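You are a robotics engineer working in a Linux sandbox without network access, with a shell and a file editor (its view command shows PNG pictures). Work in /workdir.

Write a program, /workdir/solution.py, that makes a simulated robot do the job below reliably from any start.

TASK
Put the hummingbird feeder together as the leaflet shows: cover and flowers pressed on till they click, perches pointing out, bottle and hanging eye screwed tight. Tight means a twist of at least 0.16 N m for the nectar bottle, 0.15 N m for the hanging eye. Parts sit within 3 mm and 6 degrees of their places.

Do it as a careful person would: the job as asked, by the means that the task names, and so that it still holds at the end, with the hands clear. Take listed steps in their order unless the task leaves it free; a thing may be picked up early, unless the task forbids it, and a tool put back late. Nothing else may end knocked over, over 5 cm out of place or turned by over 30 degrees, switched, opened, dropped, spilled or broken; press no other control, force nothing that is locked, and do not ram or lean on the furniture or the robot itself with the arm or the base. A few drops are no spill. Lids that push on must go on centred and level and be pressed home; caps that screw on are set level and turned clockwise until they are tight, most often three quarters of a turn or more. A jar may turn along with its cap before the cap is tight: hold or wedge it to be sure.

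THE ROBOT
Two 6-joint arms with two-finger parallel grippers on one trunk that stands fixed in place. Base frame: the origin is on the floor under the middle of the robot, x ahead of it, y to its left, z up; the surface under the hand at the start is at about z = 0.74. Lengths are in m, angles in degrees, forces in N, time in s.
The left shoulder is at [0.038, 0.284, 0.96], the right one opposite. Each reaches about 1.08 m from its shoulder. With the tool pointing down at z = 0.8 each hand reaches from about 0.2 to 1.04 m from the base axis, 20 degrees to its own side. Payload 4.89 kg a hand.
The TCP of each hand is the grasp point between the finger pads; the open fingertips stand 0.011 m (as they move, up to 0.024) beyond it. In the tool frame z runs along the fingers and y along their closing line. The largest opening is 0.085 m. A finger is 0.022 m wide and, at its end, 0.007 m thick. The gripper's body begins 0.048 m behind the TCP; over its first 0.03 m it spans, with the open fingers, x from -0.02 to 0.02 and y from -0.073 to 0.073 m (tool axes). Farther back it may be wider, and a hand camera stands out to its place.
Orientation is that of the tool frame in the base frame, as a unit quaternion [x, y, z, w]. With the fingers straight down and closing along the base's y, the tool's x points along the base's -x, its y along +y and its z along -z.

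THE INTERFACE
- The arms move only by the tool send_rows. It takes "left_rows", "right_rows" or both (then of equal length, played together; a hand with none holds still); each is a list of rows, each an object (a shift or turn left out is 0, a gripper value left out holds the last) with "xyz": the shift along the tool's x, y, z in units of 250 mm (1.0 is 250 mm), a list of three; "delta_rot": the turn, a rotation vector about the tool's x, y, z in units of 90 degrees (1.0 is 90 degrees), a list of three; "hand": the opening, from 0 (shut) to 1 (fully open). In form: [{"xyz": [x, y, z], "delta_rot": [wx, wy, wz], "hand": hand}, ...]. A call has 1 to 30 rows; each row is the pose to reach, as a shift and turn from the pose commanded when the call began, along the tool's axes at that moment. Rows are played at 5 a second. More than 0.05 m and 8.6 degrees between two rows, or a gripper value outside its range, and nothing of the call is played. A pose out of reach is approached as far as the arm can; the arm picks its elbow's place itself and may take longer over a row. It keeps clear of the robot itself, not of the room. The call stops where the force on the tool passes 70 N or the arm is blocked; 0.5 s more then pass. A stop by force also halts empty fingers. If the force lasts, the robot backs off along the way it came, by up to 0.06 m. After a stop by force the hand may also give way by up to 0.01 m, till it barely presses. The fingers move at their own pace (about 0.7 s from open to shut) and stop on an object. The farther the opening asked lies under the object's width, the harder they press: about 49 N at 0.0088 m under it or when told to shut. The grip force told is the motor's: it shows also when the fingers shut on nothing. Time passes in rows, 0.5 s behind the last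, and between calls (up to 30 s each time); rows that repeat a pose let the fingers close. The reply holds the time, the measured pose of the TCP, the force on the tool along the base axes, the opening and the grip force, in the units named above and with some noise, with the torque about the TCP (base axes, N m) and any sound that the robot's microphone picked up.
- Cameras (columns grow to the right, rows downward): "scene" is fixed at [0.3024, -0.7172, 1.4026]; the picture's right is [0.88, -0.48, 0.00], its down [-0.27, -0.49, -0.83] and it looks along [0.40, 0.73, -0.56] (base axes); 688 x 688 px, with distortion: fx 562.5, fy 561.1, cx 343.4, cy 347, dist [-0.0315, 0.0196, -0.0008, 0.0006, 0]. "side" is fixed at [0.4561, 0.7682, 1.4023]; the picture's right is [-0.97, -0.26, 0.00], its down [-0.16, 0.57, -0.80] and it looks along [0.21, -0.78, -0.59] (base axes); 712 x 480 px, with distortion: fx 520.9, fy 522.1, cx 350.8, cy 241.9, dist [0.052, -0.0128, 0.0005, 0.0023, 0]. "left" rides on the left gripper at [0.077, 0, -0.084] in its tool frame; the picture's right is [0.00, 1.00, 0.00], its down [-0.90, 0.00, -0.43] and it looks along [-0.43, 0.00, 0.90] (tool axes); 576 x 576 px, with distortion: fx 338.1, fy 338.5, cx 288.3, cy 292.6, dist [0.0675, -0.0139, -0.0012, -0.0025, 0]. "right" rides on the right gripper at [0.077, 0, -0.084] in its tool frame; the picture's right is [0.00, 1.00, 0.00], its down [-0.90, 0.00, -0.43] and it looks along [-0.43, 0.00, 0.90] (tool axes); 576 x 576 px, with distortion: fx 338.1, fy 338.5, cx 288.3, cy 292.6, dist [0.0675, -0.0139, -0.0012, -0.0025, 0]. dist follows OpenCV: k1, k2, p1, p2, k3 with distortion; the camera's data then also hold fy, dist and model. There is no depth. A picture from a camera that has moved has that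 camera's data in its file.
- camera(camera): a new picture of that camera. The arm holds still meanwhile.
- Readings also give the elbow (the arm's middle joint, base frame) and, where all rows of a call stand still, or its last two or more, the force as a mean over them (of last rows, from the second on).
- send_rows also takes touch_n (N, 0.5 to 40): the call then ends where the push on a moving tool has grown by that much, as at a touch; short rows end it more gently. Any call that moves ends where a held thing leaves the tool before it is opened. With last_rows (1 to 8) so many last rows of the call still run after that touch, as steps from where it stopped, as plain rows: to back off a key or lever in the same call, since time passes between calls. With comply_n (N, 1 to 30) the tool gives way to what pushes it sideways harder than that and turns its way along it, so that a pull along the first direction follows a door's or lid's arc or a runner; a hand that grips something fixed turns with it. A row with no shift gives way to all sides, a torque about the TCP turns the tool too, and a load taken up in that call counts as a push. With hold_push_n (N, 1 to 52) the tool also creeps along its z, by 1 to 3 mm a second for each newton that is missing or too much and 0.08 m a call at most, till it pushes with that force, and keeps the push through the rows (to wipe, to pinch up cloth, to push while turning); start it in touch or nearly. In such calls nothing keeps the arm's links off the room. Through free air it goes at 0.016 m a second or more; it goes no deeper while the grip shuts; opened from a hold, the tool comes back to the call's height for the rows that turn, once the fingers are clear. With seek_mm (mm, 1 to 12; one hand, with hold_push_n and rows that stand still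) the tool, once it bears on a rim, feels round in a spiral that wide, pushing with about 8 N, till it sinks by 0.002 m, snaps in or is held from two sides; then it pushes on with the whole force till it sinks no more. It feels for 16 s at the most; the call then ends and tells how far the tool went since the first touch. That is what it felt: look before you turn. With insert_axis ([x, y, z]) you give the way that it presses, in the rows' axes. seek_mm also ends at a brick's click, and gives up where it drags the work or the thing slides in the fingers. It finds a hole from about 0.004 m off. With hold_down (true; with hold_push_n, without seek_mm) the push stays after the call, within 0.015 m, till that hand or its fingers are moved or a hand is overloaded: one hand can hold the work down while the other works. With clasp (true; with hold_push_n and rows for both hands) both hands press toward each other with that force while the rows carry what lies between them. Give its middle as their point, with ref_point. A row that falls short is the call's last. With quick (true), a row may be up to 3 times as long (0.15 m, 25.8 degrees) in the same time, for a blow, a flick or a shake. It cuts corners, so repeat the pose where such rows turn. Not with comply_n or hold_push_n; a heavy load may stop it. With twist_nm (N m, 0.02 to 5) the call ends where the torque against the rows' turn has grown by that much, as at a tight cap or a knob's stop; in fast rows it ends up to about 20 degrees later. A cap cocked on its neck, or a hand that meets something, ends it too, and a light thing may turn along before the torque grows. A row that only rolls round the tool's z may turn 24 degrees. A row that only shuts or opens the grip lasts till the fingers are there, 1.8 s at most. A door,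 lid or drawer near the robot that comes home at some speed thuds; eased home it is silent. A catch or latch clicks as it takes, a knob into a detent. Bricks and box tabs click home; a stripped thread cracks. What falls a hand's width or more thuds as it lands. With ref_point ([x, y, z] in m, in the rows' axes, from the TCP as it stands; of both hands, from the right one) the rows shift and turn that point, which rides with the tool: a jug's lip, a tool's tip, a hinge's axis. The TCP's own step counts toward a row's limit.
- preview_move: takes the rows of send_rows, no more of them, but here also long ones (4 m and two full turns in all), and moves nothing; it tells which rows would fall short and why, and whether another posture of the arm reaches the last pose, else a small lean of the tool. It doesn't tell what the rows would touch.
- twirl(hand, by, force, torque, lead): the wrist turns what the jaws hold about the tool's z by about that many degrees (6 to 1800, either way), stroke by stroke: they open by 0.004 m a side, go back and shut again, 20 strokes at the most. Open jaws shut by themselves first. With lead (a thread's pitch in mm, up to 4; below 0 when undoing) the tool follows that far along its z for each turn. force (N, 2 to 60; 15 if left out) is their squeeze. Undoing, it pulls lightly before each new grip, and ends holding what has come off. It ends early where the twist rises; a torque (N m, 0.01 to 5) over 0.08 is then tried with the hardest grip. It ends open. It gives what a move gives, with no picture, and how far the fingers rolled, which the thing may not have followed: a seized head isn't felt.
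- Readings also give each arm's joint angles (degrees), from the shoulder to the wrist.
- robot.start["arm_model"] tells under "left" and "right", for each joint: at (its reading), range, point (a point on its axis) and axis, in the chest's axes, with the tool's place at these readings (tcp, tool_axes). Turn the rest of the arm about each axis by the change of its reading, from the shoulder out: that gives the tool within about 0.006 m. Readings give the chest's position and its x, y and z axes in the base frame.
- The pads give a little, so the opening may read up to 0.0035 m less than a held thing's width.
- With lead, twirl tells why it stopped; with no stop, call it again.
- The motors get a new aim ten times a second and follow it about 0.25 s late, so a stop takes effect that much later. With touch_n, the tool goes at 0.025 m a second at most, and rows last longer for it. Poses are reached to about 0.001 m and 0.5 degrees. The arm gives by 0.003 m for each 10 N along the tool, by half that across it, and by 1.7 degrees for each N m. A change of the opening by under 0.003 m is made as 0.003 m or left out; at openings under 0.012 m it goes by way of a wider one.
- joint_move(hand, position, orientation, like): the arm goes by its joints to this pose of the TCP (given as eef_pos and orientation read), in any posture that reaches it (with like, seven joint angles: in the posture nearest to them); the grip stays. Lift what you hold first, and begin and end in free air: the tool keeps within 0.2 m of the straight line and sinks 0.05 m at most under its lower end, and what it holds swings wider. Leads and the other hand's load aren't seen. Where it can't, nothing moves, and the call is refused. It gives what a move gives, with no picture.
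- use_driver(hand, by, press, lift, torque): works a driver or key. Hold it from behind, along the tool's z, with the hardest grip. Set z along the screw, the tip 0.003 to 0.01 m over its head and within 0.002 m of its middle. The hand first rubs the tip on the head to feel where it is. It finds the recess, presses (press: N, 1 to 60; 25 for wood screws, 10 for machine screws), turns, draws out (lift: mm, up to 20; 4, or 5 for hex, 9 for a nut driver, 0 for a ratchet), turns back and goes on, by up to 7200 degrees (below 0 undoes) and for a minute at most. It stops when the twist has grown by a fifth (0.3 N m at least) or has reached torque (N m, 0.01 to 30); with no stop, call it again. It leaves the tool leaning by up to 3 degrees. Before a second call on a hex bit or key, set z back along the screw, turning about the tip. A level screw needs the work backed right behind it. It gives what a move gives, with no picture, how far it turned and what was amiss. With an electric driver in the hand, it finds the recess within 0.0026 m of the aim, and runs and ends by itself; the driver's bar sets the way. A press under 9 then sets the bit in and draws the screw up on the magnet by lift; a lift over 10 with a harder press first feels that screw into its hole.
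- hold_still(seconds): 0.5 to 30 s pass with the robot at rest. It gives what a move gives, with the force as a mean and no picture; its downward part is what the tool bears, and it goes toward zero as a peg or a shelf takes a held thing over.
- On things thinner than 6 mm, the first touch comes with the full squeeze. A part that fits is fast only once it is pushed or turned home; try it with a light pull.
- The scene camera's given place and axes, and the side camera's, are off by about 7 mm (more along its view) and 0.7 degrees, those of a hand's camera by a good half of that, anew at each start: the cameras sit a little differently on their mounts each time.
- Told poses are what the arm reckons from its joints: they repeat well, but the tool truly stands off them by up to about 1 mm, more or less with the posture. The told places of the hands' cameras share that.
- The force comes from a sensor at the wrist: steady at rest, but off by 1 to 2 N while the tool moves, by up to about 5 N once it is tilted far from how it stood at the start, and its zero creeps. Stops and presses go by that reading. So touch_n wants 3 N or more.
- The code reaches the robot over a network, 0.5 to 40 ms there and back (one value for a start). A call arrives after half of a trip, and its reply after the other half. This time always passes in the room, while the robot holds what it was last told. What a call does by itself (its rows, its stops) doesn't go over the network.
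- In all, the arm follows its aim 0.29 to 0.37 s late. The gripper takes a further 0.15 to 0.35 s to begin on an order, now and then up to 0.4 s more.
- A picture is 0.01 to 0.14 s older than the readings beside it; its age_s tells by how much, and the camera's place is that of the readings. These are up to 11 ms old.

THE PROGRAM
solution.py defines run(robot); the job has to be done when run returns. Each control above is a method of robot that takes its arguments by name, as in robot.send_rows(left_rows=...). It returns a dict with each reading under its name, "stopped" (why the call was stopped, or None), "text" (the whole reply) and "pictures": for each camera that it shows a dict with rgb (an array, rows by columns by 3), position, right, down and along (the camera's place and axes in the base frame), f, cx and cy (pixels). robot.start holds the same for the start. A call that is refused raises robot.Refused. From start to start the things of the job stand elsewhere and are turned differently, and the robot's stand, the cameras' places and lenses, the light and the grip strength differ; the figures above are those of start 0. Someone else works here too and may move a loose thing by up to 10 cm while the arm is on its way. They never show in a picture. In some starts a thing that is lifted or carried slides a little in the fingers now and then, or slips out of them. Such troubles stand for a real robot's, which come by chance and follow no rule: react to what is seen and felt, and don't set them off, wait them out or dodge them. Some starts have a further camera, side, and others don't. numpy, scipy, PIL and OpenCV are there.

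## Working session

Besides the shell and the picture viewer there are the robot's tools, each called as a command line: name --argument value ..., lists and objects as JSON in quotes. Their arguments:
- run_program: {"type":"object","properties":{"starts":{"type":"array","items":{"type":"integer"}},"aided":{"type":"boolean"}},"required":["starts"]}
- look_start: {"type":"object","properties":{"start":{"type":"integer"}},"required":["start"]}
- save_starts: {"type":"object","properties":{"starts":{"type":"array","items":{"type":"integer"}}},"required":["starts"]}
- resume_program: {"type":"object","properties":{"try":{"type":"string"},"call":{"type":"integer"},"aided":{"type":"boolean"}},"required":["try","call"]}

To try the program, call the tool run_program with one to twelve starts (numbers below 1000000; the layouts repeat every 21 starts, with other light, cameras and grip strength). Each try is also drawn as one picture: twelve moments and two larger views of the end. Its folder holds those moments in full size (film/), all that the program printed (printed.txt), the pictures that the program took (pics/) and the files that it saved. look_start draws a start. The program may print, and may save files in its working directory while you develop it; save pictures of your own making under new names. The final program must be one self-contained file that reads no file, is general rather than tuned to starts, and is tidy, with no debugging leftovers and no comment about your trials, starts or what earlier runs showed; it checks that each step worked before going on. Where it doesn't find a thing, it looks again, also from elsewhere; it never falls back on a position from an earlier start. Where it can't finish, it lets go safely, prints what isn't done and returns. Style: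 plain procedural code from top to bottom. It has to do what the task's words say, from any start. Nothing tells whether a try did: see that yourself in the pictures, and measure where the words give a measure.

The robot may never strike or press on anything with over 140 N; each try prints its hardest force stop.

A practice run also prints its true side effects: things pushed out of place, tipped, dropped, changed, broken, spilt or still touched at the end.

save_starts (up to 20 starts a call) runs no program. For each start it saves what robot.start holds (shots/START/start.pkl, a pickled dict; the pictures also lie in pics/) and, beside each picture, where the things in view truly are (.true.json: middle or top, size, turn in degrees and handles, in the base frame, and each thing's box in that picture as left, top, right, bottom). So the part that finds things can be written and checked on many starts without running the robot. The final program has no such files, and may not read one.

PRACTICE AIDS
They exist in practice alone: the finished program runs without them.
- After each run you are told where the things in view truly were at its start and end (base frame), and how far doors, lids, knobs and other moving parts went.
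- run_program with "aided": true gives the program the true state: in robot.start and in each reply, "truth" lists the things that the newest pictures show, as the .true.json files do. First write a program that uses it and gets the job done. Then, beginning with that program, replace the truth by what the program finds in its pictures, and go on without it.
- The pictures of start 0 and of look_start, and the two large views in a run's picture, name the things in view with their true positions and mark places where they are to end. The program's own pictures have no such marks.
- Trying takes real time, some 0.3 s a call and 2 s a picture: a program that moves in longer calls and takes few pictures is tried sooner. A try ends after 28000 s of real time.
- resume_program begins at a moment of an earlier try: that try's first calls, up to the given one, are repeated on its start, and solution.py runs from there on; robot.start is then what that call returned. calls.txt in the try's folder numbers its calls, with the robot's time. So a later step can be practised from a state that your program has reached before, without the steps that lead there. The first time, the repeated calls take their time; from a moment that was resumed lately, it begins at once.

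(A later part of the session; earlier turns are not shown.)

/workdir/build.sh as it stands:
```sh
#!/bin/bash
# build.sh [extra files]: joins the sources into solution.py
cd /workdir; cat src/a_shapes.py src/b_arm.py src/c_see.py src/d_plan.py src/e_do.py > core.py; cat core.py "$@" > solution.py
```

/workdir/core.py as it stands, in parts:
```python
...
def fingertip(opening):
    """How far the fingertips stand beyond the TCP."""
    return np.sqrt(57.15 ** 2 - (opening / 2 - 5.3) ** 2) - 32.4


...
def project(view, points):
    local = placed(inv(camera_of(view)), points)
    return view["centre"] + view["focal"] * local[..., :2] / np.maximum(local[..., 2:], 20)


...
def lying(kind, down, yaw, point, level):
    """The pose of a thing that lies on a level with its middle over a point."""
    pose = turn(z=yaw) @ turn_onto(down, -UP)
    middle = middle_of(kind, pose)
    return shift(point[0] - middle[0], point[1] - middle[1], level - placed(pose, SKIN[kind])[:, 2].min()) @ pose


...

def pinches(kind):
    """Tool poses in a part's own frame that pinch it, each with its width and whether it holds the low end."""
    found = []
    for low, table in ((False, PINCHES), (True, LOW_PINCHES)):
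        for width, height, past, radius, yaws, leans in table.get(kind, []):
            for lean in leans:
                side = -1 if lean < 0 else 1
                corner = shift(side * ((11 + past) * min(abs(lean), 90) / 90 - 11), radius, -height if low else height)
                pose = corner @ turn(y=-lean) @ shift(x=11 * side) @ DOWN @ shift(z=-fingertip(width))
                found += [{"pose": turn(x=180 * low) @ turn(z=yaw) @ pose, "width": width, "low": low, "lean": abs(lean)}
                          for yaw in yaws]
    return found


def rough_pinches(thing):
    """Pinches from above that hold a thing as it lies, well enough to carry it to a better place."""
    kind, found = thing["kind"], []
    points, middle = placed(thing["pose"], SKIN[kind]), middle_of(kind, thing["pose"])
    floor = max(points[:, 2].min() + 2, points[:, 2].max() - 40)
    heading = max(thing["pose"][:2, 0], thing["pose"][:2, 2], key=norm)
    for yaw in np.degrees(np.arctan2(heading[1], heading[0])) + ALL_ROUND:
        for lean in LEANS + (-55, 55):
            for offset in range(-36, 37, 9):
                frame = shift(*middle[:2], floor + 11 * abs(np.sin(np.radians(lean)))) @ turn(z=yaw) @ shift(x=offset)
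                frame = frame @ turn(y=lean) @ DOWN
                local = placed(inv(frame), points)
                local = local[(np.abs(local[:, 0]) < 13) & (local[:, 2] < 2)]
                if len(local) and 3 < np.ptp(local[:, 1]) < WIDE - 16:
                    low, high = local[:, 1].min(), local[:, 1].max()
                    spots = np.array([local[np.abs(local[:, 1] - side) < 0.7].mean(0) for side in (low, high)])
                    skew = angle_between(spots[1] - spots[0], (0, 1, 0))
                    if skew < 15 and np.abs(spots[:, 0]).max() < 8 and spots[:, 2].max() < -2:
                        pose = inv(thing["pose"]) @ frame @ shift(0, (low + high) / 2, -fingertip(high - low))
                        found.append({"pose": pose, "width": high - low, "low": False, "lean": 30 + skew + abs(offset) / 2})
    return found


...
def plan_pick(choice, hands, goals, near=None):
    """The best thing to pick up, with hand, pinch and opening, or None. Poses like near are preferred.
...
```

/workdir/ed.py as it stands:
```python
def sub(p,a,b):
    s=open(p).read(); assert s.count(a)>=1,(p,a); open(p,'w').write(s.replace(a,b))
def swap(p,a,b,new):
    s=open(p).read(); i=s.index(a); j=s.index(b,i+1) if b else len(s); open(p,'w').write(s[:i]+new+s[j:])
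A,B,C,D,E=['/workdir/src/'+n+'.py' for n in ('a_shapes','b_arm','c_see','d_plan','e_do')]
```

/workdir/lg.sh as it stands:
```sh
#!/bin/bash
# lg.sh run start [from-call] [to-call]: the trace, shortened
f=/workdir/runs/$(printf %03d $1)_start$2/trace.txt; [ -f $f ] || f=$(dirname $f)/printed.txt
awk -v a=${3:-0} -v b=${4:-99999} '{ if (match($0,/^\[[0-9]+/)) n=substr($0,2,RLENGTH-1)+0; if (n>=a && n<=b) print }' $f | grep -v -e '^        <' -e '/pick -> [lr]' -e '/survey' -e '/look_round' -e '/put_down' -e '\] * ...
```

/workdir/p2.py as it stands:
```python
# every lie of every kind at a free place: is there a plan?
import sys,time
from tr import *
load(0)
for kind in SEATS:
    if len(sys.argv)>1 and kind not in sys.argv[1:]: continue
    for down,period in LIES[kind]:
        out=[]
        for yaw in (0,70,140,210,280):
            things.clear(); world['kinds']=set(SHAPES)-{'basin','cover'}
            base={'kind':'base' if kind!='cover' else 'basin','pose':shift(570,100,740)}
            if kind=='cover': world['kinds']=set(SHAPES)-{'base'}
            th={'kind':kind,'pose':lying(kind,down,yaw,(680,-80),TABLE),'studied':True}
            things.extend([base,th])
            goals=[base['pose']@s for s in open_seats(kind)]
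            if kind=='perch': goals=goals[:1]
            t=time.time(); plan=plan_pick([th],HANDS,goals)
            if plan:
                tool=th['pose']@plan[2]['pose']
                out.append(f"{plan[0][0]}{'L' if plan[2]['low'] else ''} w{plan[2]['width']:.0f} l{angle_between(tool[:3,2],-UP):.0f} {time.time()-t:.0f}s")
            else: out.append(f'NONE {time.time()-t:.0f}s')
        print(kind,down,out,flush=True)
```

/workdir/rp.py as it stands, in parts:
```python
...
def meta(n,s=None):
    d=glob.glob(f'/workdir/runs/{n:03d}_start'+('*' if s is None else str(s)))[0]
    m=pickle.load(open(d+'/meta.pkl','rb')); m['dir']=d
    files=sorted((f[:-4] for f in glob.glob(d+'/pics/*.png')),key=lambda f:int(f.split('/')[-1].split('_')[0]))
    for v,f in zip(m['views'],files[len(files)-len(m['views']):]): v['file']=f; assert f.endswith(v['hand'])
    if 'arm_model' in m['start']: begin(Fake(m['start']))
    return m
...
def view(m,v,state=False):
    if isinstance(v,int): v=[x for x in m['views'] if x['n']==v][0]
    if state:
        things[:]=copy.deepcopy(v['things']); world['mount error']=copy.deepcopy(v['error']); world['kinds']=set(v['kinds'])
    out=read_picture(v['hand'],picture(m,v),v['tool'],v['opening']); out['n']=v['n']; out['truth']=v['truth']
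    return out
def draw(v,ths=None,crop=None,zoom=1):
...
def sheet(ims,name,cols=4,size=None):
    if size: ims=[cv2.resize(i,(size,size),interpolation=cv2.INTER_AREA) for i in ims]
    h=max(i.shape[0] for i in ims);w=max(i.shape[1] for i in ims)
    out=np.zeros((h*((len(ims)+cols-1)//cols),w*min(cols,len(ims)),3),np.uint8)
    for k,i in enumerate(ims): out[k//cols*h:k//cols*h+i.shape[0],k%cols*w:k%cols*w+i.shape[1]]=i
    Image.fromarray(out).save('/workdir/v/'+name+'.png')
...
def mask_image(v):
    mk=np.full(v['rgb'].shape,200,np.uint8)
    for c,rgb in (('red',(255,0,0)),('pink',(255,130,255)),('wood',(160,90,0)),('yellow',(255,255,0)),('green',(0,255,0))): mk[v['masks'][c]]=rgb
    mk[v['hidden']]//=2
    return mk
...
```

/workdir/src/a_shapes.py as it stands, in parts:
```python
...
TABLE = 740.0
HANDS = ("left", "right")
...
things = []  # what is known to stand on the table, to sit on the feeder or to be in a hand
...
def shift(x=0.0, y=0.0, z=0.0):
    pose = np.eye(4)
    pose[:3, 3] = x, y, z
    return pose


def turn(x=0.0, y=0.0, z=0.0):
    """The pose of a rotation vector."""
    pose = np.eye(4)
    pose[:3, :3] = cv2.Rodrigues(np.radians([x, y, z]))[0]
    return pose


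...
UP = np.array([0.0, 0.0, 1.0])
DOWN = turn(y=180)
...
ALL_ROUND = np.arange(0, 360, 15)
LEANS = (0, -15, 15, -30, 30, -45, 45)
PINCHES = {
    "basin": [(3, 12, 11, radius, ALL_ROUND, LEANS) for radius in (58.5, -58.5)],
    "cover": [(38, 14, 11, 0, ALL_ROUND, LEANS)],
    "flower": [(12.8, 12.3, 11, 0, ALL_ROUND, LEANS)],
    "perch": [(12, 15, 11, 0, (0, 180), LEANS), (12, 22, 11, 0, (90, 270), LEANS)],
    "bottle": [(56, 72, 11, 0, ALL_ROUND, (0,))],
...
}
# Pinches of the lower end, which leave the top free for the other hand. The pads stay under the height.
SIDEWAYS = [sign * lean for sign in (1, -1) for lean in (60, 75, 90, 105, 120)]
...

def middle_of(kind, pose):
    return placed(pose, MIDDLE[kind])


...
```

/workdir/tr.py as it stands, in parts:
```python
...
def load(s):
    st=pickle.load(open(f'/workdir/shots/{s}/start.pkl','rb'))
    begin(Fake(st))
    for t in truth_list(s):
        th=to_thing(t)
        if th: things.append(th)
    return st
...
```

```bash
cd /workdir && cat > p3.py <<'E'
# reach: rough or proper pinch at the edges of the table
import sys,time
from tr import *
load(0)
for kind,down in (('basin',-UP),('cover',-UP),('flower',-UP),('perch',-UP),('bottle',(1,0,0)),('moat',-UP),('eye',(0,.99,.14))):
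    out=[]
    for p in ((1000,0),(1040,0),(1080,0),(1000,-300),(1040,-300),(1000,450),(1050,450),(900,560),(480,0),(480,-500)):
        n=0
        for yaw in (0,50,100):
            things.clear()
            th={'kind':kind,'pose':lying(kind,down,yaw,p,TABLE),'studied':True}; things.append(th)
            if yaw and kind in('basin','moat','flower'): continue
            plan=plan_pick([th],HANDS,[])
            out.append('+' if plan else '-')
        out.append(f'{p} ')
    print(kind,''.join(out),flush=True)
E
timeout 550 python p3.py
```

```text
basin +(1000, 0) +(1040, 0) -(1080, 0) +(1000, -300) +(1040, -300) +(1000, 450) +(1050, 450) +(900, 560) +(480, 0) +(480, -500) 
cover +++(1000, 0) -++(1040, 0) ---(1080, 0) +++(1000, -300) +++(1040, -300) +++(1000, 450) +++(1050, 450) +++(900, 560) +++(480, 0) +++(480, -500) 
flower +(1000, 0) +(1040, 0) -(1080, 0) +(1000, -300) +(1040, -300) +(1000, 450) +(1050, 450) +(900, 560) +(480, 0) +(480, -500) 
perch +++(1000, 0) +++(1040, 0) ---(1080, 0) +++(1000, -300) +++(1040, -300) +++(1000, 450) +++(1050, 450) +++(900, 560) +++(480, 0) +++(480, -500) 
bottle ++-(1000, 0) ++-(1040, 0) ---(1080, 0) +++(1000, -300) ++-(1040, -300) +++(1000, 450) ++-(1050, 450) +++(900, 560) +++(480, 0) +++(480, -500) 
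moat +(1000, 0) +(1040, 0) -(1080, 0) +(1000, -300) +(1040, -300) +(1000, 450) +(1050, 450) +(900, 560) +(480, 0) +(480, -500) 
eye +++(1000, 0) -++(1040, 0) ---(1080, 0) +++(1000, -300) +++(1040, -300) +++(1000, 450) +++(1050, 450) +++(900, 560) +++(480, 0) +++(480, -500) 
```

```bash
cd /workdir && cat > q.py <<'E'
from ed import *
swap(A,'# Pinches of the lower end','def middle_of','''# Pinches of an end that leave the top free for the other hand, with that end's place for the distance.
# Here the pads stay under the height.
SIDEWAYS = [sign * lean for sign in (1, -1) for lean in (60, 75, 90, 105, 120)]
FOOT = turn(x=180)
LOW_PINCHES = {
    "flower": [(7.4, 7.2, 5, FOOT, ALL_ROUND, (0, -30, 30, -60, 60, -75, 75, -90, 90))],
    "perch": [(8, 10.5, 4, FOOT, (0, 90, 180, 270), range(-90, 91, 15)),
              *[(6, 14, 4, shift(38, 20 * side, 3) @ turn(x=-90 * side), ALL_ROUND[::3], (0, -20, 20, -90, 90))
                for side in (1, -1)]],
    "bottle": [(56, 60, 14, FOOT, ALL_ROUND, SIDEWAYS)],
    "moat": [(51, 13, 11, FOOT, ALL_ROUND, LEANS)],
    "eye": [(16, 15, 5, FOOT, ALL_ROUND, SIDEWAYS + [-45, 45, -98, 98])],
}


''')
swap(D,'def pinches(kind)','def rough_pinches','''def leaning_pinch(width, height, past, lean):
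    """The tool's pose whose pads lie on the z axis and reach down to a height."""
    side = -1 if lean < 0 else 1
    corner = shift(side * ((11 + past) * min(abs(lean), 90) / 90 - 11), 0, height)
    return corner @ turn(y=-lean) @ shift(x=11 * side) @ DOWN @ shift(z=-fingertip(width))


def pinches(kind):
    """Tool poses in a part's own frame that pinch it, each with its width and whether it holds a low end."""
    found = [(turn(z=yaw) @ shift(y=radius) @ leaning_pinch(width, height, past, lean), width, False, abs(lean))
             for width, height, past, radius, yaws, leans in PINCHES[kind] for lean in leans for yaw in yaws]
    found += [(end @ turn(z=yaw) @ leaning_pinch(width, -height, past, lean), width, True, abs(lean))
              for width, height, past, end, yaws, leans in LOW_PINCHES.get(kind, []) for lean in leans for yaw in yaws]
    return [dict(zip(("pose", "width", "low", "lean"), pinch)) for pinch in found]


''')
E
python q.py && ./build.sh dbg.py && python p2.py perch moat flower eye
```

```text
flower (0, 0, -1) ['r w13 l0 0s', 'r w13 l0 0s', 'l w13 l0 0s', 'r w13 l0 0s', 'r w13 l0 0s']
flower (-0.66, 0, -0.75) ['r w13 l11 0s', 'r w13 l11 0s', 'l w13 l11 0s', 'r w13 l11 0s', 'l w13 l11 0s']
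flower (-0.87, 0, 0.5) ['rL w7 l0 0s', 'rL w7 l0 0s', 'lL w7 l0 0s', 'rL w7 l0 0s', 'lL w7 l0 0s']
flower (0, 0, 1) ['rL w7 l60 7s', 'rL w7 l60 7s', 'rL w7 l60 7s', 'rL w7 l60 6s', 'rL w7 l60 7s']
perch (0, 0, -1) ['r w12 l0 0s', 'l w12 l0 0s', 'l w12 l0 0s', 'r w12 l0 0s', 'r w12 l0 0s']
perch (0.56, 0, 0.83) ['rL w8 l11 3s', 'rL w8 l11 3s', 'lL w8 l11 2s', 'rL w8 l11 3s', 'lL w8 l11 3s']
perch (-0.32, 0.95, 0) ['rL w6 l1 0s', 'lL w6 l1 0s', 'lL w6 l1 0s', 'rL w6 l1 1s', 'lL w6 l1 0s']
perch (-0.32, -0.95, 0) ['lL w6 l1 0s', 'rL w6 l1 1s', 'lL w6 l1 0s', 'rL w6 l1 0s', 'rL w6 l1 0s']
perch (0, 0.84, 0.54) ['lL w8 l3 0s', 'lL w8 l3 0s', 'rL w8 l3 0s', 'lL w8 l3 0s', 'rL w8 l3 0s']
perch (0, -0.84, 0.54) ['lL w8 l3 0s', 'lL w8 l3 0s', 'rL w8 l3 0s', 'lL w8 l3 0s', 'rL w8 l3 0s']
perch (-1, 0, 0) ['lL w6 l0 0s', 'lL w6 l0 0s', 'rL w6 l0 0s', 'lL w6 l0 0s', 'rL w6 l0 0s']
moat (0, 0, -1) ['r w54 l0 0s', 'r w54 l0 0s', 'l w54 l0 0s', 'r w54 l0 0s', 'r w54 l0 0s']
moat (0, 0, 1) ['rL w51 l45 9s', 'rL w51 l45 9s', 'rL w51 l45 9s', 'rL w51 l45 8s', 'rL w51 l45 8s']
eye (0, 0.99, 0.14) ['lL w16 l7 0s', 'lL w16 l7 0s', 'rL w16 l7 0s', 'lL w16 l7 0s', 'rL w16 l7 0s']
eye (0, 0, -1) ['r w8 l0 0s', 'r w8 l0 0s', 'l w8 l0 0s', 'r w8 l0 0s', 'l w8 l0 0s']
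```

run_program --starts '[2,4,5,6,7,8,10,11,13,15]' --aided true

```text
start 2: the program ran to its end; ended at 846 s after 429 calls; force stops 0; side effects: none; picture: runs/029_start2/film.png
truly, at the start (base frame, m): nectar basin middle [0.878, -0.037, 0.754], turned -88.0 degrees; perch middle [0.591, 0.003, 0.754], turned -26.0 degrees; perch middle [0.808, 0.291, 0.754], turned -175.0 degrees; perch middle [0.553, 0.25, 0.754], turned -68.0 degrees; perch middle [0.614, 0.131, 0.754], turned -71.0 degrees; ant moat middle [0.877, -0.417, 0.748], turned -170.0 degrees; feeder cover middle [0.831, 0.155, 0.754], turned -79.0 degrees; feeding flower middle [0.829, -0.253, 0.751], turned -64.0 degrees; feeding flower middle [0.782, 0.031, 0.751], turned -56.0 degrees; feeding flower middle [0.696, 0.039, 0.751], turned -143.0 degrees; feeding flower middle [0.774, -0.444, 0.751], turned 145.0 degrees; nectar bottle middle [0.999, -0.17, 0.768], turned -5.0 degrees; hanging eye middle [0.839, -0.172, 0.747], turned 81.0 degrees; flower holder middle [0.755, -0.265, 0.747], turned -90.0 degrees; bottle holder middle [0.937, -0.211, 0.753], turned -85.0 degrees
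truly, at the end (base frame, m): nectar basin middle [0.565, -0.175, 0.754], turned -87.0 degrees; perch middle [0.613, -0.25, 0.772], turned -57.0 degrees; perch middle [0.517, -0.1, 0.772], turned 123.0 degrees; perch middle [0.639, -0.127, 0.772], turned 33.0 degrees; perch middle [0.49, -0.223, 0.772], turned -147.0 degrees; ant moat middle [0.565, -0.174, 0.892], turned -143.0 degrees; feeder cover middle [0.565, -0.175, 0.773], turned -147.0 degrees; feeding flower middle [0.589, -0.213, 0.775], turned -55.0 degrees; feeding flower middle [0.602, -0.15, 0.775], turned -68.0 degrees; feeding flower middle [0.54, -0.137, 0.775], turned -159.0 degrees; feeding flower middle [0.527, -0.199, 0.775], turned 176.0 degrees; nectar bottle middle [0.565, -0.175, 0.834], turned -91.0 degrees; hanging eye middle [0.565, -0.175, 0.91], turned 129.0 degrees
The feeder is put together.

start 4: the program ran to its end; ended at 1071 s after 527 calls; force stops 0; side effects: none; picture: runs/029_start4/film.png
truly, at the start (base frame, m): nectar basin middle [0.698, 0.033, 0.754], turned -106.0 degrees; perch middle [0.723, 0.335, 0.754], turned 62.0 degrees; perch middle [0.82, 0.39, 0.754], turned 34.0 degrees; perch middle [0.829, 0.088, 0.754], turned -77.0 degrees; perch middle [0.721, 0.249, 0.754], turned 82.0 degrees; ant moat middle [0.773, -0.373, 0.748], turned -24.0 degrees; feeder cover middle [0.869, 0.229, 0.754], turned 175.0 degrees; feeding flower middle [0.849, -0.155, 0.751], turned -61.0 degrees; feeding flower middle [0.904, 0.09, 0.751], turned 154.0 degrees; feeding flower middle [0.914, -0.034, 0.751], turned 53.0 degrees; feeding flower middle [0.852, -0.045, 0.751], turned 76.0 degrees; nectar bottle middle [0.784, -0.276, 0.768],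 turned -3.0 degrees; hanging eye middle [0.836, -0.231, 0.747], turned -10.0 degrees; flower holder middle [0.713, -0.209, 0.747], turned -78.0 degrees
truly, at the end (base frame, m): nectar basin middle [0.64, 0.019, 0.754], turned -108.0 degrees; perch middle [0.723, -0.012, 0.772], turned -21.0 degrees; perch middle [0.609, -0.064, 0.772], turned -111.0 degrees; perch middle [0.672, 0.102, 0.772], turned 69.0 degrees; perch middle [0.557, 0.051, 0.772], turned 159.0 degrees; ant moat middle [0.641, 0.019, 0.892], turned 6.0 degrees; feeder cover middle [0.64, 0.019, 0.773], turned 159.0 degrees; feeding flower middle [0.624, -0.023, 0.775], turned 174.0 degrees; feeding flower middle [0.682, 0.003, 0.775], turned 138.0 degrees; feeding flower middle [0.656, 0.061, 0.775], turned 70.0 degrees; feeding flower middle [0.598, 0.035, 0.775], turned 96.0 degrees; nectar bottle middle [0.64, 0.019, 0.834], turned 15.0 degrees; hanging eye middle [0.64, 0.019, 0.91], turned 124.0 degrees
The feeder is put together.

start 5: the program ran to its end; ended at 905 s after 455 calls; force stops 0; side effects: none; picture: runs/029_start5/film.png
truly, at the start (base frame, m): nectar basin middle [0.959, -0.031, 0.754], turned 5.0 degrees; perch middle [0.771, 0.006, 0.754], turned 175.0 degrees; perch middle [0.767, 0.33, 0.754], turned -6.0 degrees; perch middle [0.649, 0.13, 0.754], turned -133.0 degrees; perch middle [0.865, 0.367, 0.754], turned -63.0 degrees; ant moat middle [0.847, -0.246, 0.748], turned 105.0 degrees; feeder cover middle [0.882, 0.179, 0.754], turned 107.0 degrees; feeding flower middle [0.861, -0.031, 0.751], turned 111.0 degrees; feeding flower middle [0.955, -0.247, 0.751], turned 16.0 degrees; feeding flower middle [0.802, -0.082, 0.751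], turned -142.0 degrees; feeding flower middle [0.628, -0.148, 0.751], turned 16.0 degrees; nectar bottle middle [0.787, -0.445, 0.768], turned 97.0 degrees; hanging eye middle [0.92, -0.312, 0.747], turned 178.0 degrees; flower holder middle [0.73, -0.233, 0.747], turned -77.0 degrees
truly, at the end (base frame, m): nectar basin middle [0.574, -0.007, 0.754], turned -8.0 degrees; perch middle [0.485, -0.008, 0.772], turned -179.0 degrees; perch middle [0.575, -0.096, 0.772], turned -89.0 degrees; perch middle [0.573, 0.082, 0.772], turned 91.0 degrees; perch middle [0.663, -0.006, 0.772], turned 1.0 degrees; ant moat middle [0.574, -0.008, 0.892], turned 111.0 degrees; feeder cover middle [0.574, -0.007, 0.773], turned 91.0 degrees; feeding flower middle [0.529, -0.008, 0.775], turned 132.0 degrees; feeding flower middle [0.619, -0.007, 0.775], turned -15.0 degrees; feeding flower middle [0.573, 0.038, 0.775], turned -128.0 degrees; feeding flower middle [0.574, -0.052, 0.775], turned 17.0 degrees; nectar bottle middle [0.574, -0.007, 0.834], turned 18.0 degrees; hanging eye middle [0.574, -0.007, 0.91], turned 123.0 degrees
The feeder is put together.

start 6: the program ran to its end; ended at 910 s after 448 calls; force stops 0; side effects: none; picture: runs/029_start6/film.png
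truly, at the start (base frame, m): nectar basin middle [0.849, -0.067, 0.754], turned 102.0 degrees; perch middle [0.635, -0.056, 0.754], turned -14.0 degrees; perch middle [0.991, -0.009, 0.754], turned -98.0 degrees; perch middle [0.944, 0.12, 0.754], turned -29.0 degrees; perch middle [0.728, 0.218, 0.754], turned 22.0 degrees; ant moat middle [0.632, -0.306, 0.748], turned 174.0 degrees; feeder cover middle [0.874, 0.364, 0.754], turned 69.0 degrees; feeding flower middle [0.958, -0.399, 0.751], turned 176.0 degrees; feeding flower middle [0.956, -0.114, 0.751], turned 99.0 degrees; feeding flower middle [0.633, -0.141, 0.751], turned -13.0 degrees; feeding flower middle [0.698, -0.033, 0.751], turned 110.0 degrees; nectar bottle middle [0.842, 0.069, 0.768], turned -81.0 degrees; hanging eye middle [0.86, -0.441, 0.747], turned -65.0 degrees; flower holder middle [0.755, -0.265, 0.747], turned -90.0 degrees
truly, at the end (base frame, m): nectar basin middle [0.595, 0.114, 0.754], turned 107.0 degrees; perch middle [0.642, 0.189, 0.772], turned 58.0 degrees; perch middle [0.52, 0.161, 0.772], turned 148.0 degrees; perch middle [0.547, 0.039, 0.772], turned -122.0 degrees; perch middle [0.67, 0.066, 0.772], turned -32.0 degrees; ant moat middle [0.595, 0.114, 0.892], turned -170.0 degrees; feeder cover middle [0.595, 0.114, 0.773], turned 58.0 degrees; feeding flower middle [0.619, 0.152, 0.775], turned -157.0 degrees; feeding flower middle [0.633, 0.09, 0.775], turned 113.0 degrees; feeding flower middle [0.571, 0.076, 0.775], turned -13.0 degrees; feeding flower middle [0.557, 0.138, 0.775], turned 99.0 degrees; nectar bottle middle [0.595, 0.114, 0.834], turned 129.0 degrees; hanging eye middle [0.595, 0.114, 0.91], turned -50.0 degrees
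The feeder is put together.

start 7: the program ran to its end; ended at 1148 s after 546 calls; force stops 0; side effects: none; picture: runs/029_start7/film.png
truly, at the start (base frame, m): nectar basin middle [0.767, -0.068, 0.754], turned -143.0 degrees; perch middle [0.651, 0.21, 0.754], turned 31.0 degrees; perch middle [0.717, 0.124, 0.754], turned -101.0 degrees; perch middle [0.704, 0.354, 0.754], turned 75.0 degrees; perch middle [0.976, 0.383, 0.754], turned 96.0 degrees; ant moat middle [0.882, -0.373, 0.748], turned -76.0 degrees; feeder cover middle [0.914, 0.168, 0.754], turned 102.0 degrees; feeding flower middle [1.008, 0.015, 0.751], turned 149.0 degrees; feeding flower middle [0.617, -0.037, 0.751], turned 12.0 degrees; feeding flower middle [0.601, -0.399, 0.751], turned 98.0 degrees; feeding flower middle [0.819, -0.302, 0.751], turned 1.0 degrees; nectar bottle middle [1.01, -0.061, 0.768], turned -138.0 degrees; hanging eye middle [0.969, -0.352, 0.747], turned 155.0 degrees; flower holder middle [0.755, -0.265, 0.747], turned -90.0 degrees
truly, at the end (base frame, m): nectar basin middle [0.565, -0.193, 0.754], turned -150.0 degrees; perch middle [0.639, -0.143, 0.772], turned 34.0 degrees; perch middle [0.491, -0.242, 0.772], turned -146.0 degrees; perch middle [0.615, -0.267, 0.772], turned -56.0 degrees; perch middle [0.515, -0.119, 0.772], turned 124.0 degrees; ant moat middle [0.565, -0.192, 0.892], turned -47.0 degrees; feeder cover middle [0.565, -0.193, 0.773], turned 34.0 degrees; feeding flower middle [0.59, -0.23, 0.775], turned 42.0 degrees; feeding flower middle [0.602, -0.168, 0.775], turned 3.0 degrees; feeding flower middle [0.528, -0.218, 0.775], turned 135.0 degrees; feeding flower middle [0.54, -0.156, 0.775],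 turned 33.0 degrees; nectar bottle middle [0.565, -0.193, 0.834], turned -35.0 degrees; hanging eye middle [0.565, -0.193, 0.91], turned 128.0 degrees
The feeder is put together.

start 8: the program ran to its end; ended at 830 s after 400 calls; force stops 0; side effects: none; picture: runs/029_start8/film.png
truly, at the start (base frame, m): nectar basin middle [0.95, -0.055, 0.754], turned -112.0 degrees; perch middle [0.779, -0.018, 0.754], turned -156.0 degrees; perch middle [0.701, 0.002, 0.754], turned -172.0 degrees; perch middle [0.847, 0.064, 0.754], turned 10.0 degrees; perch middle [0.715, 0.122, 0.754], turned 9.0 degrees; ant moat middle [0.893, -0.283, 0.748], turned -90.0 degrees; feeder cover middle [0.872, 0.229, 0.754], turned -157.0 degrees; feeding flower middle [0.689, -0.358, 0.751], turned 68.0 degrees; feeding flower middle [0.88, -0.214, 0.751], turned -130.0 degrees; feeding flower middle [0.839, -0.419, 0.751], turned -38.0 degrees; feeding flower middle [0.976, -0.359, 0.751], turned -138.0 degrees; nectar bottle middle [0.955, -0.197, 0.778], turned -42.0 degrees; hanging eye middle [0.716, -0.093, 0.747], turned -91.0 degrees; flower holder middle [0.805, -0.265, 0.747], turned -90.0 degrees
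truly, at the end (base frame, m): nectar basin middle [0.566, 0.201, 0.754], turned -152.0 degrees; perch middle [0.481, 0.176, 0.772], turned -164.0 degrees; perch middle [0.592, 0.116, 0.772], turned -74.0 degrees; perch middle [0.541, 0.287, 0.772], turned 106.0 degrees; perch middle [0.652, 0.226, 0.772], turned 16.0 degrees; ant moat middle [0.567, 0.201, 0.892], turned -47.0 degrees; feeder cover middle [0.566, 0.201, 0.773], turned -164.0 degrees; feeding flower middle [0.554, 0.244, 0.775], turned 122.0 degrees; feeding flower middle [0.61, 0.214, 0.775], turned -69.0 degrees; feeding flower middle [0.523, 0.189, 0.775], turned 17.0 degrees; feeding flower middle [0.579, 0.158, 0.775], turned -112.0 degrees; nectar bottle middle [0.566, 0.201, 0.834], turned -73.0 degrees; hanging eye middle [0.566, 0.201, 0.91], turned 145.0 degrees
The feeder is put together.

start 10: the program ran to its end; ended at 947 s after 445 calls; force stops 0; side effects: none; picture: runs/029_start10/film.png
truly, at the start (base frame, m): nectar basin middle [0.764, 0.047, 0.754], turned 39.0 degrees; perch middle [0.612, 0.122, 0.754], turned 166.0 degrees; perch middle [0.641, 0.243, 0.754], turned -161.0 degrees; perch middle [0.614, 0.346, 0.754], turned -133.0 degrees; perch middle [0.73, 0.49, 0.754], turned 28.0 degrees; ant moat middle [0.918, -0.236, 0.748], turned 40.0 degrees; feeder cover middle [0.885, 0.284, 0.754], turned -38.0 degrees; feeding flower middle [0.67, -0.223, 0.751], turned 101.0 degrees; feeding flower middle [0.691, -0.103, 0.751], turned -70.0 degrees; feeding flower middle [0.84, -0.086, 0.751], turned 46.0 degrees; feeding flower middle [0.884, -0.001, 0.751], turned 151.0 degrees; nectar bottle middle [0.784, -0.337, 0.768], turned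 -133.0 degrees; hanging eye middle [0.96, 0.123, 0.747], turned 131.0 degrees; flower holder middle [0.755, -0.165, 0.747], turned -90.0 degrees
truly, at the end (base frame, m): nectar basin middle [0.566, -0.034, 0.754], turned 43.0 degrees; perch middle [0.532, 0.048, 0.772], turned 112.0 degrees; perch middle [0.484, -0.068, 0.772], turned -158.0 degrees; perch middle [0.648, 0.0, 0.772], turned 22.0 degrees; perch middle [0.6, -0.116, 0.772], turned -68.0 degrees; ant moat middle [0.566, -0.034, 0.892], turned 62.0 degrees; feeder cover middle [0.566, -0.034, 0.773], turned -68.0 degrees; feeding flower middle [0.549, 0.007, 0.775], turned 109.0 degrees; feeding flower middle [0.608, -0.017, 0.775], turned -64.0 degrees; feeding flower middle [0.583, -0.076, 0.775], turned 67.0 degrees; feeding flower middle [0.525, -0.052, 0.775], turned 165.0 degrees; nectar bottle middle [0.566, -0.034, 0.834], turned -116.0 degrees; hanging eye middle [0.566, -0.034, 0.91], turned -46.0 degrees
The feeder is put together.

start 11: the program ran to its end; ended at 896 s after 454 calls; force stops 0; side effects: none; picture: runs/029_start11/film.png
truly, at the start (base frame, m): nectar basin middle [0.745, 0.049, 0.754], turned 4.0 degrees; perch middle [0.943, 0.385, 0.754], turned -36.0 degrees; perch middle [0.844, 0.027, 0.754], turned -90.0 degrees; perch middle [0.636, 0.23, 0.754], turned -123.0 degrees; perch middle [0.716, 0.417, 0.754], turned -60.0 degrees; ant moat middle [0.603, -0.027, 0.748], turned -174.0 degrees; feeder cover middle [0.879, 0.235, 0.754], turned -73.0 degrees; feeding flower middle [0.934, 0.015, 0.751], turned -124.0 degrees; feeding flower middle [0.78, -0.245, 0.75], turned 63.0 degrees; feeding flower middle [0.847, -0.119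, 0.751], turned -79.0 degrees; feeding flower middle [0.928, -0.337, 0.751], turned -28.0 degrees; nectar bottle middle [0.923, -0.22, 0.768], turned -81.0 degrees; hanging eye middle [0.844, -0.391, 0.747], turned 166.0 degrees; flower holder middle [0.738, -0.177, 0.747], turned -92.0 degrees; bottle holder middle [0.927, -0.123, 0.753], turned -94.0 degrees
truly, at the end (base frame, m): nectar basin middle [0.732, 0.111, 0.754], turned 8.0 degrees; perch middle [0.943, 0.385, 0.754], turned -36.0 degrees; perch middle [0.843, 0.034, 0.754], turned -92.0 degrees; perch middle [0.636, 0.23, 0.754], turned -123.0 degrees; perch middle [0.716, 0.417, 0.754], turned -60.0 degrees; ant moat middle [0.603, -0.027, 0.748], turned -174.0 degrees; feeder cover middle [0.732, 0.111, 0.773], turned -90.0 degrees; feeding flower middle [0.732, 0.066, 0.775], turned -130.0 degrees; feeding flower middle [0.78, -0.245, 0.75], turned 63.0 degrees; feeding flower middle [0.687, 0.111, 0.775], turned -51.0 degrees; feeding flower middle [0.864, -0.081, 0.75], turned -32.0 degrees; nectar bottle middle [0.923, -0.22, 0.768], turned -81.0 degrees; hanging eye middle [0.844, -0.391, 0.747], turned 166.0 degrees
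Not mounted: flower, flower, perch, perch, perch, perch, bottle, moat, eye.

start 13: the program ran to its end; ended at 920 s after 475 calls; force stops 0; side effects: none; picture: runs/029_start13/film.png
truly, at the start (base frame, m): nectar basin middle [0.88, 0.018, 0.754], turned -65.0 degrees; perch middle [0.631, 0.317, 0.754], turned 24.0 degrees; perch middle [0.734, 0.318, 0.754], turned -95.0 degrees; perch middle [0.994, 0.408, 0.754], turned -62.0 degrees; perch middle [0.727, 0.121, 0.754], turned 133.0 degrees; ant moat middle [0.702, -0.033, 0.748], turned 64.0 degrees; feeder cover middle [0.888, 0.228, 0.754], turned -40.0 degrees; feeding flower middle [0.911, -0.116, 0.751], turned 102.0 degrees; feeding flower middle [0.94, -0.414, 0.75], turned 19.0 degrees; feeding flower middle [0.856, -0.152, 0.751], turned 119.0 degrees; feeding flower middle [0.86, -0.097, 0.751], turned 31.0 degrees; nectar bottle middle [0.958, -0.338, 0.768], turned -87.0 degrees; hanging eye middle [0.733, -0.374, 0.747], turned 28.0 degrees; flower holder middle [0.755, -0.215, 0.747], turned -90.0 degrees
truly, at the end (base frame, m): nectar basin middle [0.567, -0.179, 0.754], turned -53.0 degrees; perch middle [0.643, -0.225, 0.772], turned -31.0 degrees; perch middle [0.521, -0.255, 0.772], turned -121.0 degrees; perch middle [0.613, -0.103, 0.772], turned 59.0 degrees; perch middle [0.49, -0.133, 0.772], turned 149.0 degrees; ant moat middle [0.566, -0.179, 0.892], turned 56.0 degrees; feeder cover middle [0.567, -0.179, 0.773], turned -31.0 degrees; feeding flower middle [0.59, -0.141, 0.775], turned 116.0 degrees; feeding flower middle [0.528, -0.156, 0.775], turned 120.0 degrees; feeding flower middle [0.543, -0.218, 0.775], turned 129.0 degrees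; feeding flower middle [0.605, -0.202, 0.775], turned 43.0 degrees; nectar bottle middle [0.567, -0.179, 0.834], turned 40.0 degrees; hanging eye middle [0.567, -0.179, 0.91], turned 122.0 degrees
The feeder is put together.

start 15: the program ran to its end; ended at 829 s after 425 calls; force stops 0; side effects: none; picture: runs/029_start15/film.png
truly, at the start (base frame, m): nectar basin middle [0.909, 0.002, 0.754], turned 178.0 degrees; perch middle [0.777, -0.086, 0.754], turned 103.0 degrees; perch middle [0.776, 0.401, 0.754], turned 67.0 degrees; perch middle [0.602, 0.19, 0.754], turned -113.0 degrees; perch middle [0.632, 0.103, 0.754], turned -6.0 degrees; ant moat middle [0.975, -0.375, 0.748], turned 99.0 degrees; feeder cover middle [0.889, 0.261, 0.754], turned -104.0 degrees; feeding flower middle [0.784, -0.006, 0.751], turned -15.0 degrees; feeding flower middle [0.776, 0.056, 0.751], turned -12.0 degrees; feeding flower middle [0.683, -0.038, 0.751], turned 175.0 degrees; feeding flower middle [0.728, -0.009, 0.751], turned -8.0 degrees; nectar bottle middle [0.897, -0.219, 0.772], turned 113.0 degrees; hanging eye middle [0.83, -0.21, 0.747], turned -75.0 degrees; flower holder middle [0.755, -0.265, 0.747], turned -90.0 degrees
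truly, at the end (base frame, m): nectar basin middle [0.567, -0.147, 0.754], turned 82.0 degrees; perch middle [0.48, -0.129, 0.772], turned 168.0 degrees; perch middle [0.586, -0.06, 0.772], turned 78.0 degrees; perch middle [0.548, -0.234, 0.772], turned -102.0 degrees; perch middle [0.654, -0.166, 0.771], turned -12.0 degrees; ant moat middle [0.567, -0.147, 0.892], turned 126.0 degrees; feeder cover middle [0.567, -0.147, 0.773], turned -102.0 degrees; feeding flower middle [0.557, -0.191, 0.775], turned -42.0 degrees; feeding flower middle [0.611, -0.156, 0.775], turned -27.0 degrees; feeding flower middle [0.576, -0.103, 0.775], turned 178.0 degrees; feeding flower middle [0.523, -0.138, 0.775], turned -11.0 degrees; nectar bottle middle [0.567, -0.147, 0.834], turned -104.0 degrees; hanging eye middle [0.567, -0.147, 0.91], turned 116.0 degrees
The feeder is put together.
```

```bash
cd /workdir && ./lg.sh 29 11 0 230 | cut -c1-150 | head -110
```

```text
[0|0s] survey
[18|24s] add <cover [882.5 235.5 754.]> -> True 0.90 err[3.5 0.5 -0.]
[18|24s] add <basin [746.9 49.9 754.]> -> True 1.05 err[1.9 0.9 -0.]
[18|24s] add <moat [605.8 -25.7 748.2]> -> True 0.97 err[2.8 1.3 0.2]
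[30|42s] /calibrate -> None [-3.7 -1. 0.1] [0.13, 0.49, -0.13]
[43|66s] /calibrate -> None [-2. -1.4 -2.5] [-0.1, 0.31, -0.06]
[43|66s] add <moat [602.9 -26.3 748.2]> -> True 0.89 err[-0.1 0.7 0.2]
[43|66s] add <cover [881.2 235.7 754.]> -> True 0.92 err[2.2 0.7 0.]
[43|66s] add <basin [745.8 49.3 754.]> -> True 1.04 err[0.8 0.3 -0.]
[43|66s] add <perch [944.8 386.3 754.]> -> True 0.79 err[1.8 1.3 0.]
[43|66s] add <eye [843.7 -388.8 747.2] z[0.24, 0.96, -0.14]> -> True 0.85 err[-0.3 2.2 0.2] tilt98
[43|66s] add <perch [843.7 28.7 754.]> -> True 0.70 err[-0.3 1.7 0.]
[43|66s] add <perch [637.6 231. 754.]> -> True 0.81 err[1.6 1. -0.]
[43|66s] add <perch [717.6 418.4 754.]> -> True 0.79 err[1.6 1.4 0.]
[43|66s] add <flower [928.3 -334.8 751.1]> -> True 0.81 err[0.3 2.2 0.1]
[43|66s] add <flower [846.7 -116.6 751.2]> -> True 0.78 err[-0.3 2.4 0.2]
[43|66s] add <flower [934.2 16.2 751.2]> -> True 0.76 err[0.2 1.2 0.2]
[43|66s] add <flower [779.7 -243.8 750.6] z[0.78, -0.38, -0.5]> -> True 0.76 err[-0.3 1.2 0.6] tilt120
[43|66s] add <bottle [921.9 -217.2 768.] z[0.17, -0.99, 0.0]> -> True 0.82 err[-1.1 2.8 0.] tilt90
[43|66s] add <bottle holder [926.8 -121.2 753.]> -> True 0.93 err[-0.2 1.8 0.]
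[43|66s] add <flower holder [737.2 -176.2 747.]> -> True 0.88 err[-0.8 0.8 0.]
[43|66s] site_basin
[43|66s] plan_pick 1 24 (left <basin [745.8 49.3 754.]> pinch(w3 low0 l0) 19) 0.1s
[45|79s] follow <basin [746.5 48.6 754.]> -> True like[0.98, 0.96] err[1.5 -0.4 -0.]
[45|79s] forget <flower [846.7 -116.6 751.2]> -> None 
[45|79s] forget <perch [843.7 28.7 754.]> -> None 
[48|85s] take left <basin [746.5 48.6 754.]> 3 -> True opening 3.5
[49|86s] put_down left #24
[51|91s] lower left [730. 110. 740.] 13 2.00 -> 0.01 load[0.9, 0.01]
[55|96s] forget <flower [934.2 16.2 751.2]> -> None 
[55|96s] /site_basin -> None 
[67|114s] /calibrate -> None [-1.6 -1.7 -2.3] [-0.12, 0.22, -0.04]
[82|145s] /calibrate -> None [-3.7 -1. 0.2] [0.15, 0.39, 0.06]
[82|145s] === MOUNT cover cpu 12 
[82|145s] site_basin
[82|145s] /site_basin -> None 
[82|145s] plan_pick 1 4 (left <cover [881.2 235.7 754.]> pinch(w38 low0 l0) 54) 0.1s
[85|156s] follow <cover [881.1 235. 754.]> -> True like[0.87, 1.0] err[2.1 0. 0.]
[88|161s] take left <cover [881.1 235. 754.]> 38 -> True opening 38.9
[91|165s] measure_grip cover moved [0.1 0.3 0.4] [0.1 0.5 0.2] [0.77, 0.72] err[1.5 0. -0.2]
[91|165s] follow <basin [731.3 110. 754.]> -> True like[0.99, 0.73] err[1.3 1. 0.]
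[93|171s] lower left [731.3 110. 759.] 16 1.20 -> 0.89 load[1.2, 0.0]
[93|171s] /insert -> [0. 0. 19.] 
[101|182s] !! None ['heard: snap']
[102|184s] !! stopped in row 4 (left hand): the held thing left the tool; the commanded pose is now the measured one []
[102|185s] /press_home -> True 
[102|185s] forget <cover [731.3 110. 773.]> -> None 
[104|187s] follow <base [731.3 110.7 763.5]> -> True like[0.92, 1.0] err[1.3 0.7 0.]
[104|187s] === MOUNT flower cpu 13 
[104|187s] forget <flower [779.7 -243.8 750.6] z[0.78, -0.38, -0.5]> -> None 
[104|187s] look_round [779.7 -243.8 750.]
[111|202s] forget <flower [849.2 -118.2 751.2]> -> None 
[111|202s] forget <perch [846.4 27.3 754.]> -> None 
[111|202s] add <flower [779.5 -244.1 750.6] z[0.77, -0.4, -0.5]> -> True 0.82 err[-0.5 0.9 0.6] tilt120
[111|202s] plan_pick 4 96 (right <flower [847. -116.9 751.2]> pinch(w13 low0 l0) 28.80) 0.2s
[113|206s] follow <flower [847.1 -117.3 751.2]> -> True like[0.91, 1.0] err[0.1 1.7 0.2]
[116|212s] take right <flower [847.1 -117.3 751.2]> 12.80 -> True opening 12.8
[119|216s] measure_grip flower moved [-0. -0. 0.1] [0. 0. 1.5] [0.95, 0.64] err[-1.2 1.2 -0.3]
[119|216s] follow <base [729.3 111.1 763.5]> -> True like[0.96, 1.0] err[-0.7 1.1 0.]
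[121|222s] lower right [684.3 110.8 764.] 15 1.20 -> 1.14 load[1.2, 0.0]
[121|222s] /insert -> [-45. 0. 24.] 
[127|230s] !! None ['heard: snap']
[128|232s] /press_home -> True 
[130|234s] follow <base [730.2 112. 763.5]> -> True like[0.96, 0.95] err[-0.8 1. 0.]
[130|234s] === MOUNT flower cpu 15 
[130|234s] plan_pick 3 72 (right <flower [928.3 -334.8 751.1]> pinch(w13 low0 l0) 28.80) 0.2s
[132|238s] follow <flower [928.3 -336. 751.1]> -> True like[0.92, 1.0] err[0.3 1. 0.1]
[135|244s] take right <flower [928.3 -336. 751.1]> 12.80 -> True opening 12.8
[137|245s] !! stopped in row 13 (right hand): the held thing left the tool; the commanded pose is now the measured one ['heard: thud']
[138|249s] forget <flower [812.3 59.5 843.1]> -> None 
[138|249s] look_round [812.3 59.5 750.]
[145|267s] forget <flower [779.5 -244.1 750.6] z[0.77, -0.4, -0.5]> -> None 
[145|267s] forget <perch [844.1 28.9 754.]> -> None 
[145|267s] add <flower [865.9 -80.1 750.5] z[-0.57, -0.34, 0.75]> -> True 0.80 err[1.9 0.9 0.5] tilt42
[145|267s] /insert -> None 
[145|267s] === MOUNT flower cpu 17 
[145|267s] plan_pick 3 72 (left <flower [935.7 14.7 751.2]> pinch(w13 low0 l15) 28.80) 1.4s
[147|274s] follow <flower [935.4 15.3 751.2]> -> True like[0.91, 1.0] err[1.4 0.3 0.2]
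[150|280s] take left <flower [935.4 15.3 751.2]> 12.80 -> True opening 12.8
[153|284s] measure_grip flower moved [0. -0. 0.1] [-0.2 -0.2 -0.7] [0.94, 0.69] err[1.8 0.7 -0.7]
[153|284s] follow <base [732.6 111. 763.5]> -> True like[0.92, 0.94] err[1.6 0. 0.]
[155|290s] lower left [732.3 66. 764.] 15 1.20 -> 1.04 load[1.6, 0.01]
[155|290s] /insert -> [-0. -45. 24.] 
[161|298s] !! None ['heard: snap']
[162|301s] /press_home -> True 
[164|302s] follow <base [733.3 111.8 763.5]> -> True like[0.95, 0.91] err[1.3 0.8 0.]
[164|302s] === MOUNT flower cpu 20 
[164|302s] plan_pick 2 48 (right <flower [865.9 -80.1 750.5] z[-0.57, -0.34, 0.75]> pinch(w13 low0 l30) 28.80) 0.6s
[167|313s] forget <flower [865.9 -80.1 750.5] z[-0.57, -0.34, 0.75]> -> None 
[167|313s] look_round [865.9 -80.1 750.]
[173|325s] forget <flower [780.6 -246.3 750.6] z[0.78, -0.38, -0.5]> -> None 
[173|325s] forget <perch [843.9 35.1 754.]> -> None 
[173|325s] add <flower [864. -79.6 750.6] z[-0.58, -0.33, 0.75]> -> True 0.69 err[0. 1.4 0.6] tilt42
[173|325s] follow <flower [865.9 -80.1 750.5] z[-0.57, -0.34, 0.75]> -> False like[0.37, 1.0] err[1.9 0.9 0.5] tilt42
[173|325s] /pick -> None 
[173|325s] === MOUNT flower cpu 22 
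[173|325s] plan_pick 2 48 (right <flower [864. -79.6 750.6] z[-0.58, -0.33, 0.75]> pinch(w13 low0 l30) 28.80) 0.6s
[175|329s] forget <flower [864. -79.6 750.6] z[-0.58, -0.33, 0.75]> -> None 
[175|329s] look_round [864. -79.6 750.]
[181|341s] add <flower [863.9 -79.7 750.4] z[-0.58, -0.31, 0.75]> -> True 0.72 err[-0.1 1.3 0.4] tilt42
[181|341s] follow <flower [864. -79.6 750.6] z[-0.58, -0.33, 0.75]> -> False like[0.36, 1.0] err[0. 1.4 0.6] tilt42
[181|341s] /pick -> None 
[181|341s] === MOUNT flower cpu 23 
[181|341s] plan_pick 2 48 (right <flower [863.9 -79.7 750.4] z[-0.58, -0.31, 0.75]> pinch(w13 low0 l30) 28.80) 0.6s
[183|345s] forget <flower [863.9 -79.7 750.4] z[-0.58, -0.31, 0.75]> -> None 
[183|345s] look_round [863.9 -79.7 750.]
[189|357s] add <flower [863.9 -79.6 750.4] z[-0.58, -0.32, 0.75]> -> True 0.74 err[-0.1 1.4 0.4] tilt42
[189|357s] follow <flower [863.9 -79.7 750.4] z[-0.58, -0.31, 0.75]> -> False like[0.38, 0.94] err[-0.1 1.3 0.4] tilt42
[189|357s] /pick -> None 
[189|357s] === MOUNT flower cpu 25 
```

```bash
cd /workdir && cat > t.py <<'E'
from rp import *
m=meta(29,11); ims=[]
for c in (166,175,177,179,181,183):
    c=min((v['n'] for v in m['views']),key=lambda k:abs(k-c))
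    v=view(m,c,True)
    p=project(v,np.array([864,-80,750.]))
    x,y=p.astype(int); cr=(max(x-55,0),max(y-55,0),x+55,y+55)
    ims.append(draw(v,crop=cr,zoom=3)); 
    ims.append(cv2.resize(mask_image(v)[cr[1]:cr[3],cr[0]:cr[2]],None,fx=3,fy=3,interpolation=0))
sheet(ims,'a',4,330)
E
python t.py
```

```text
(no output)
```

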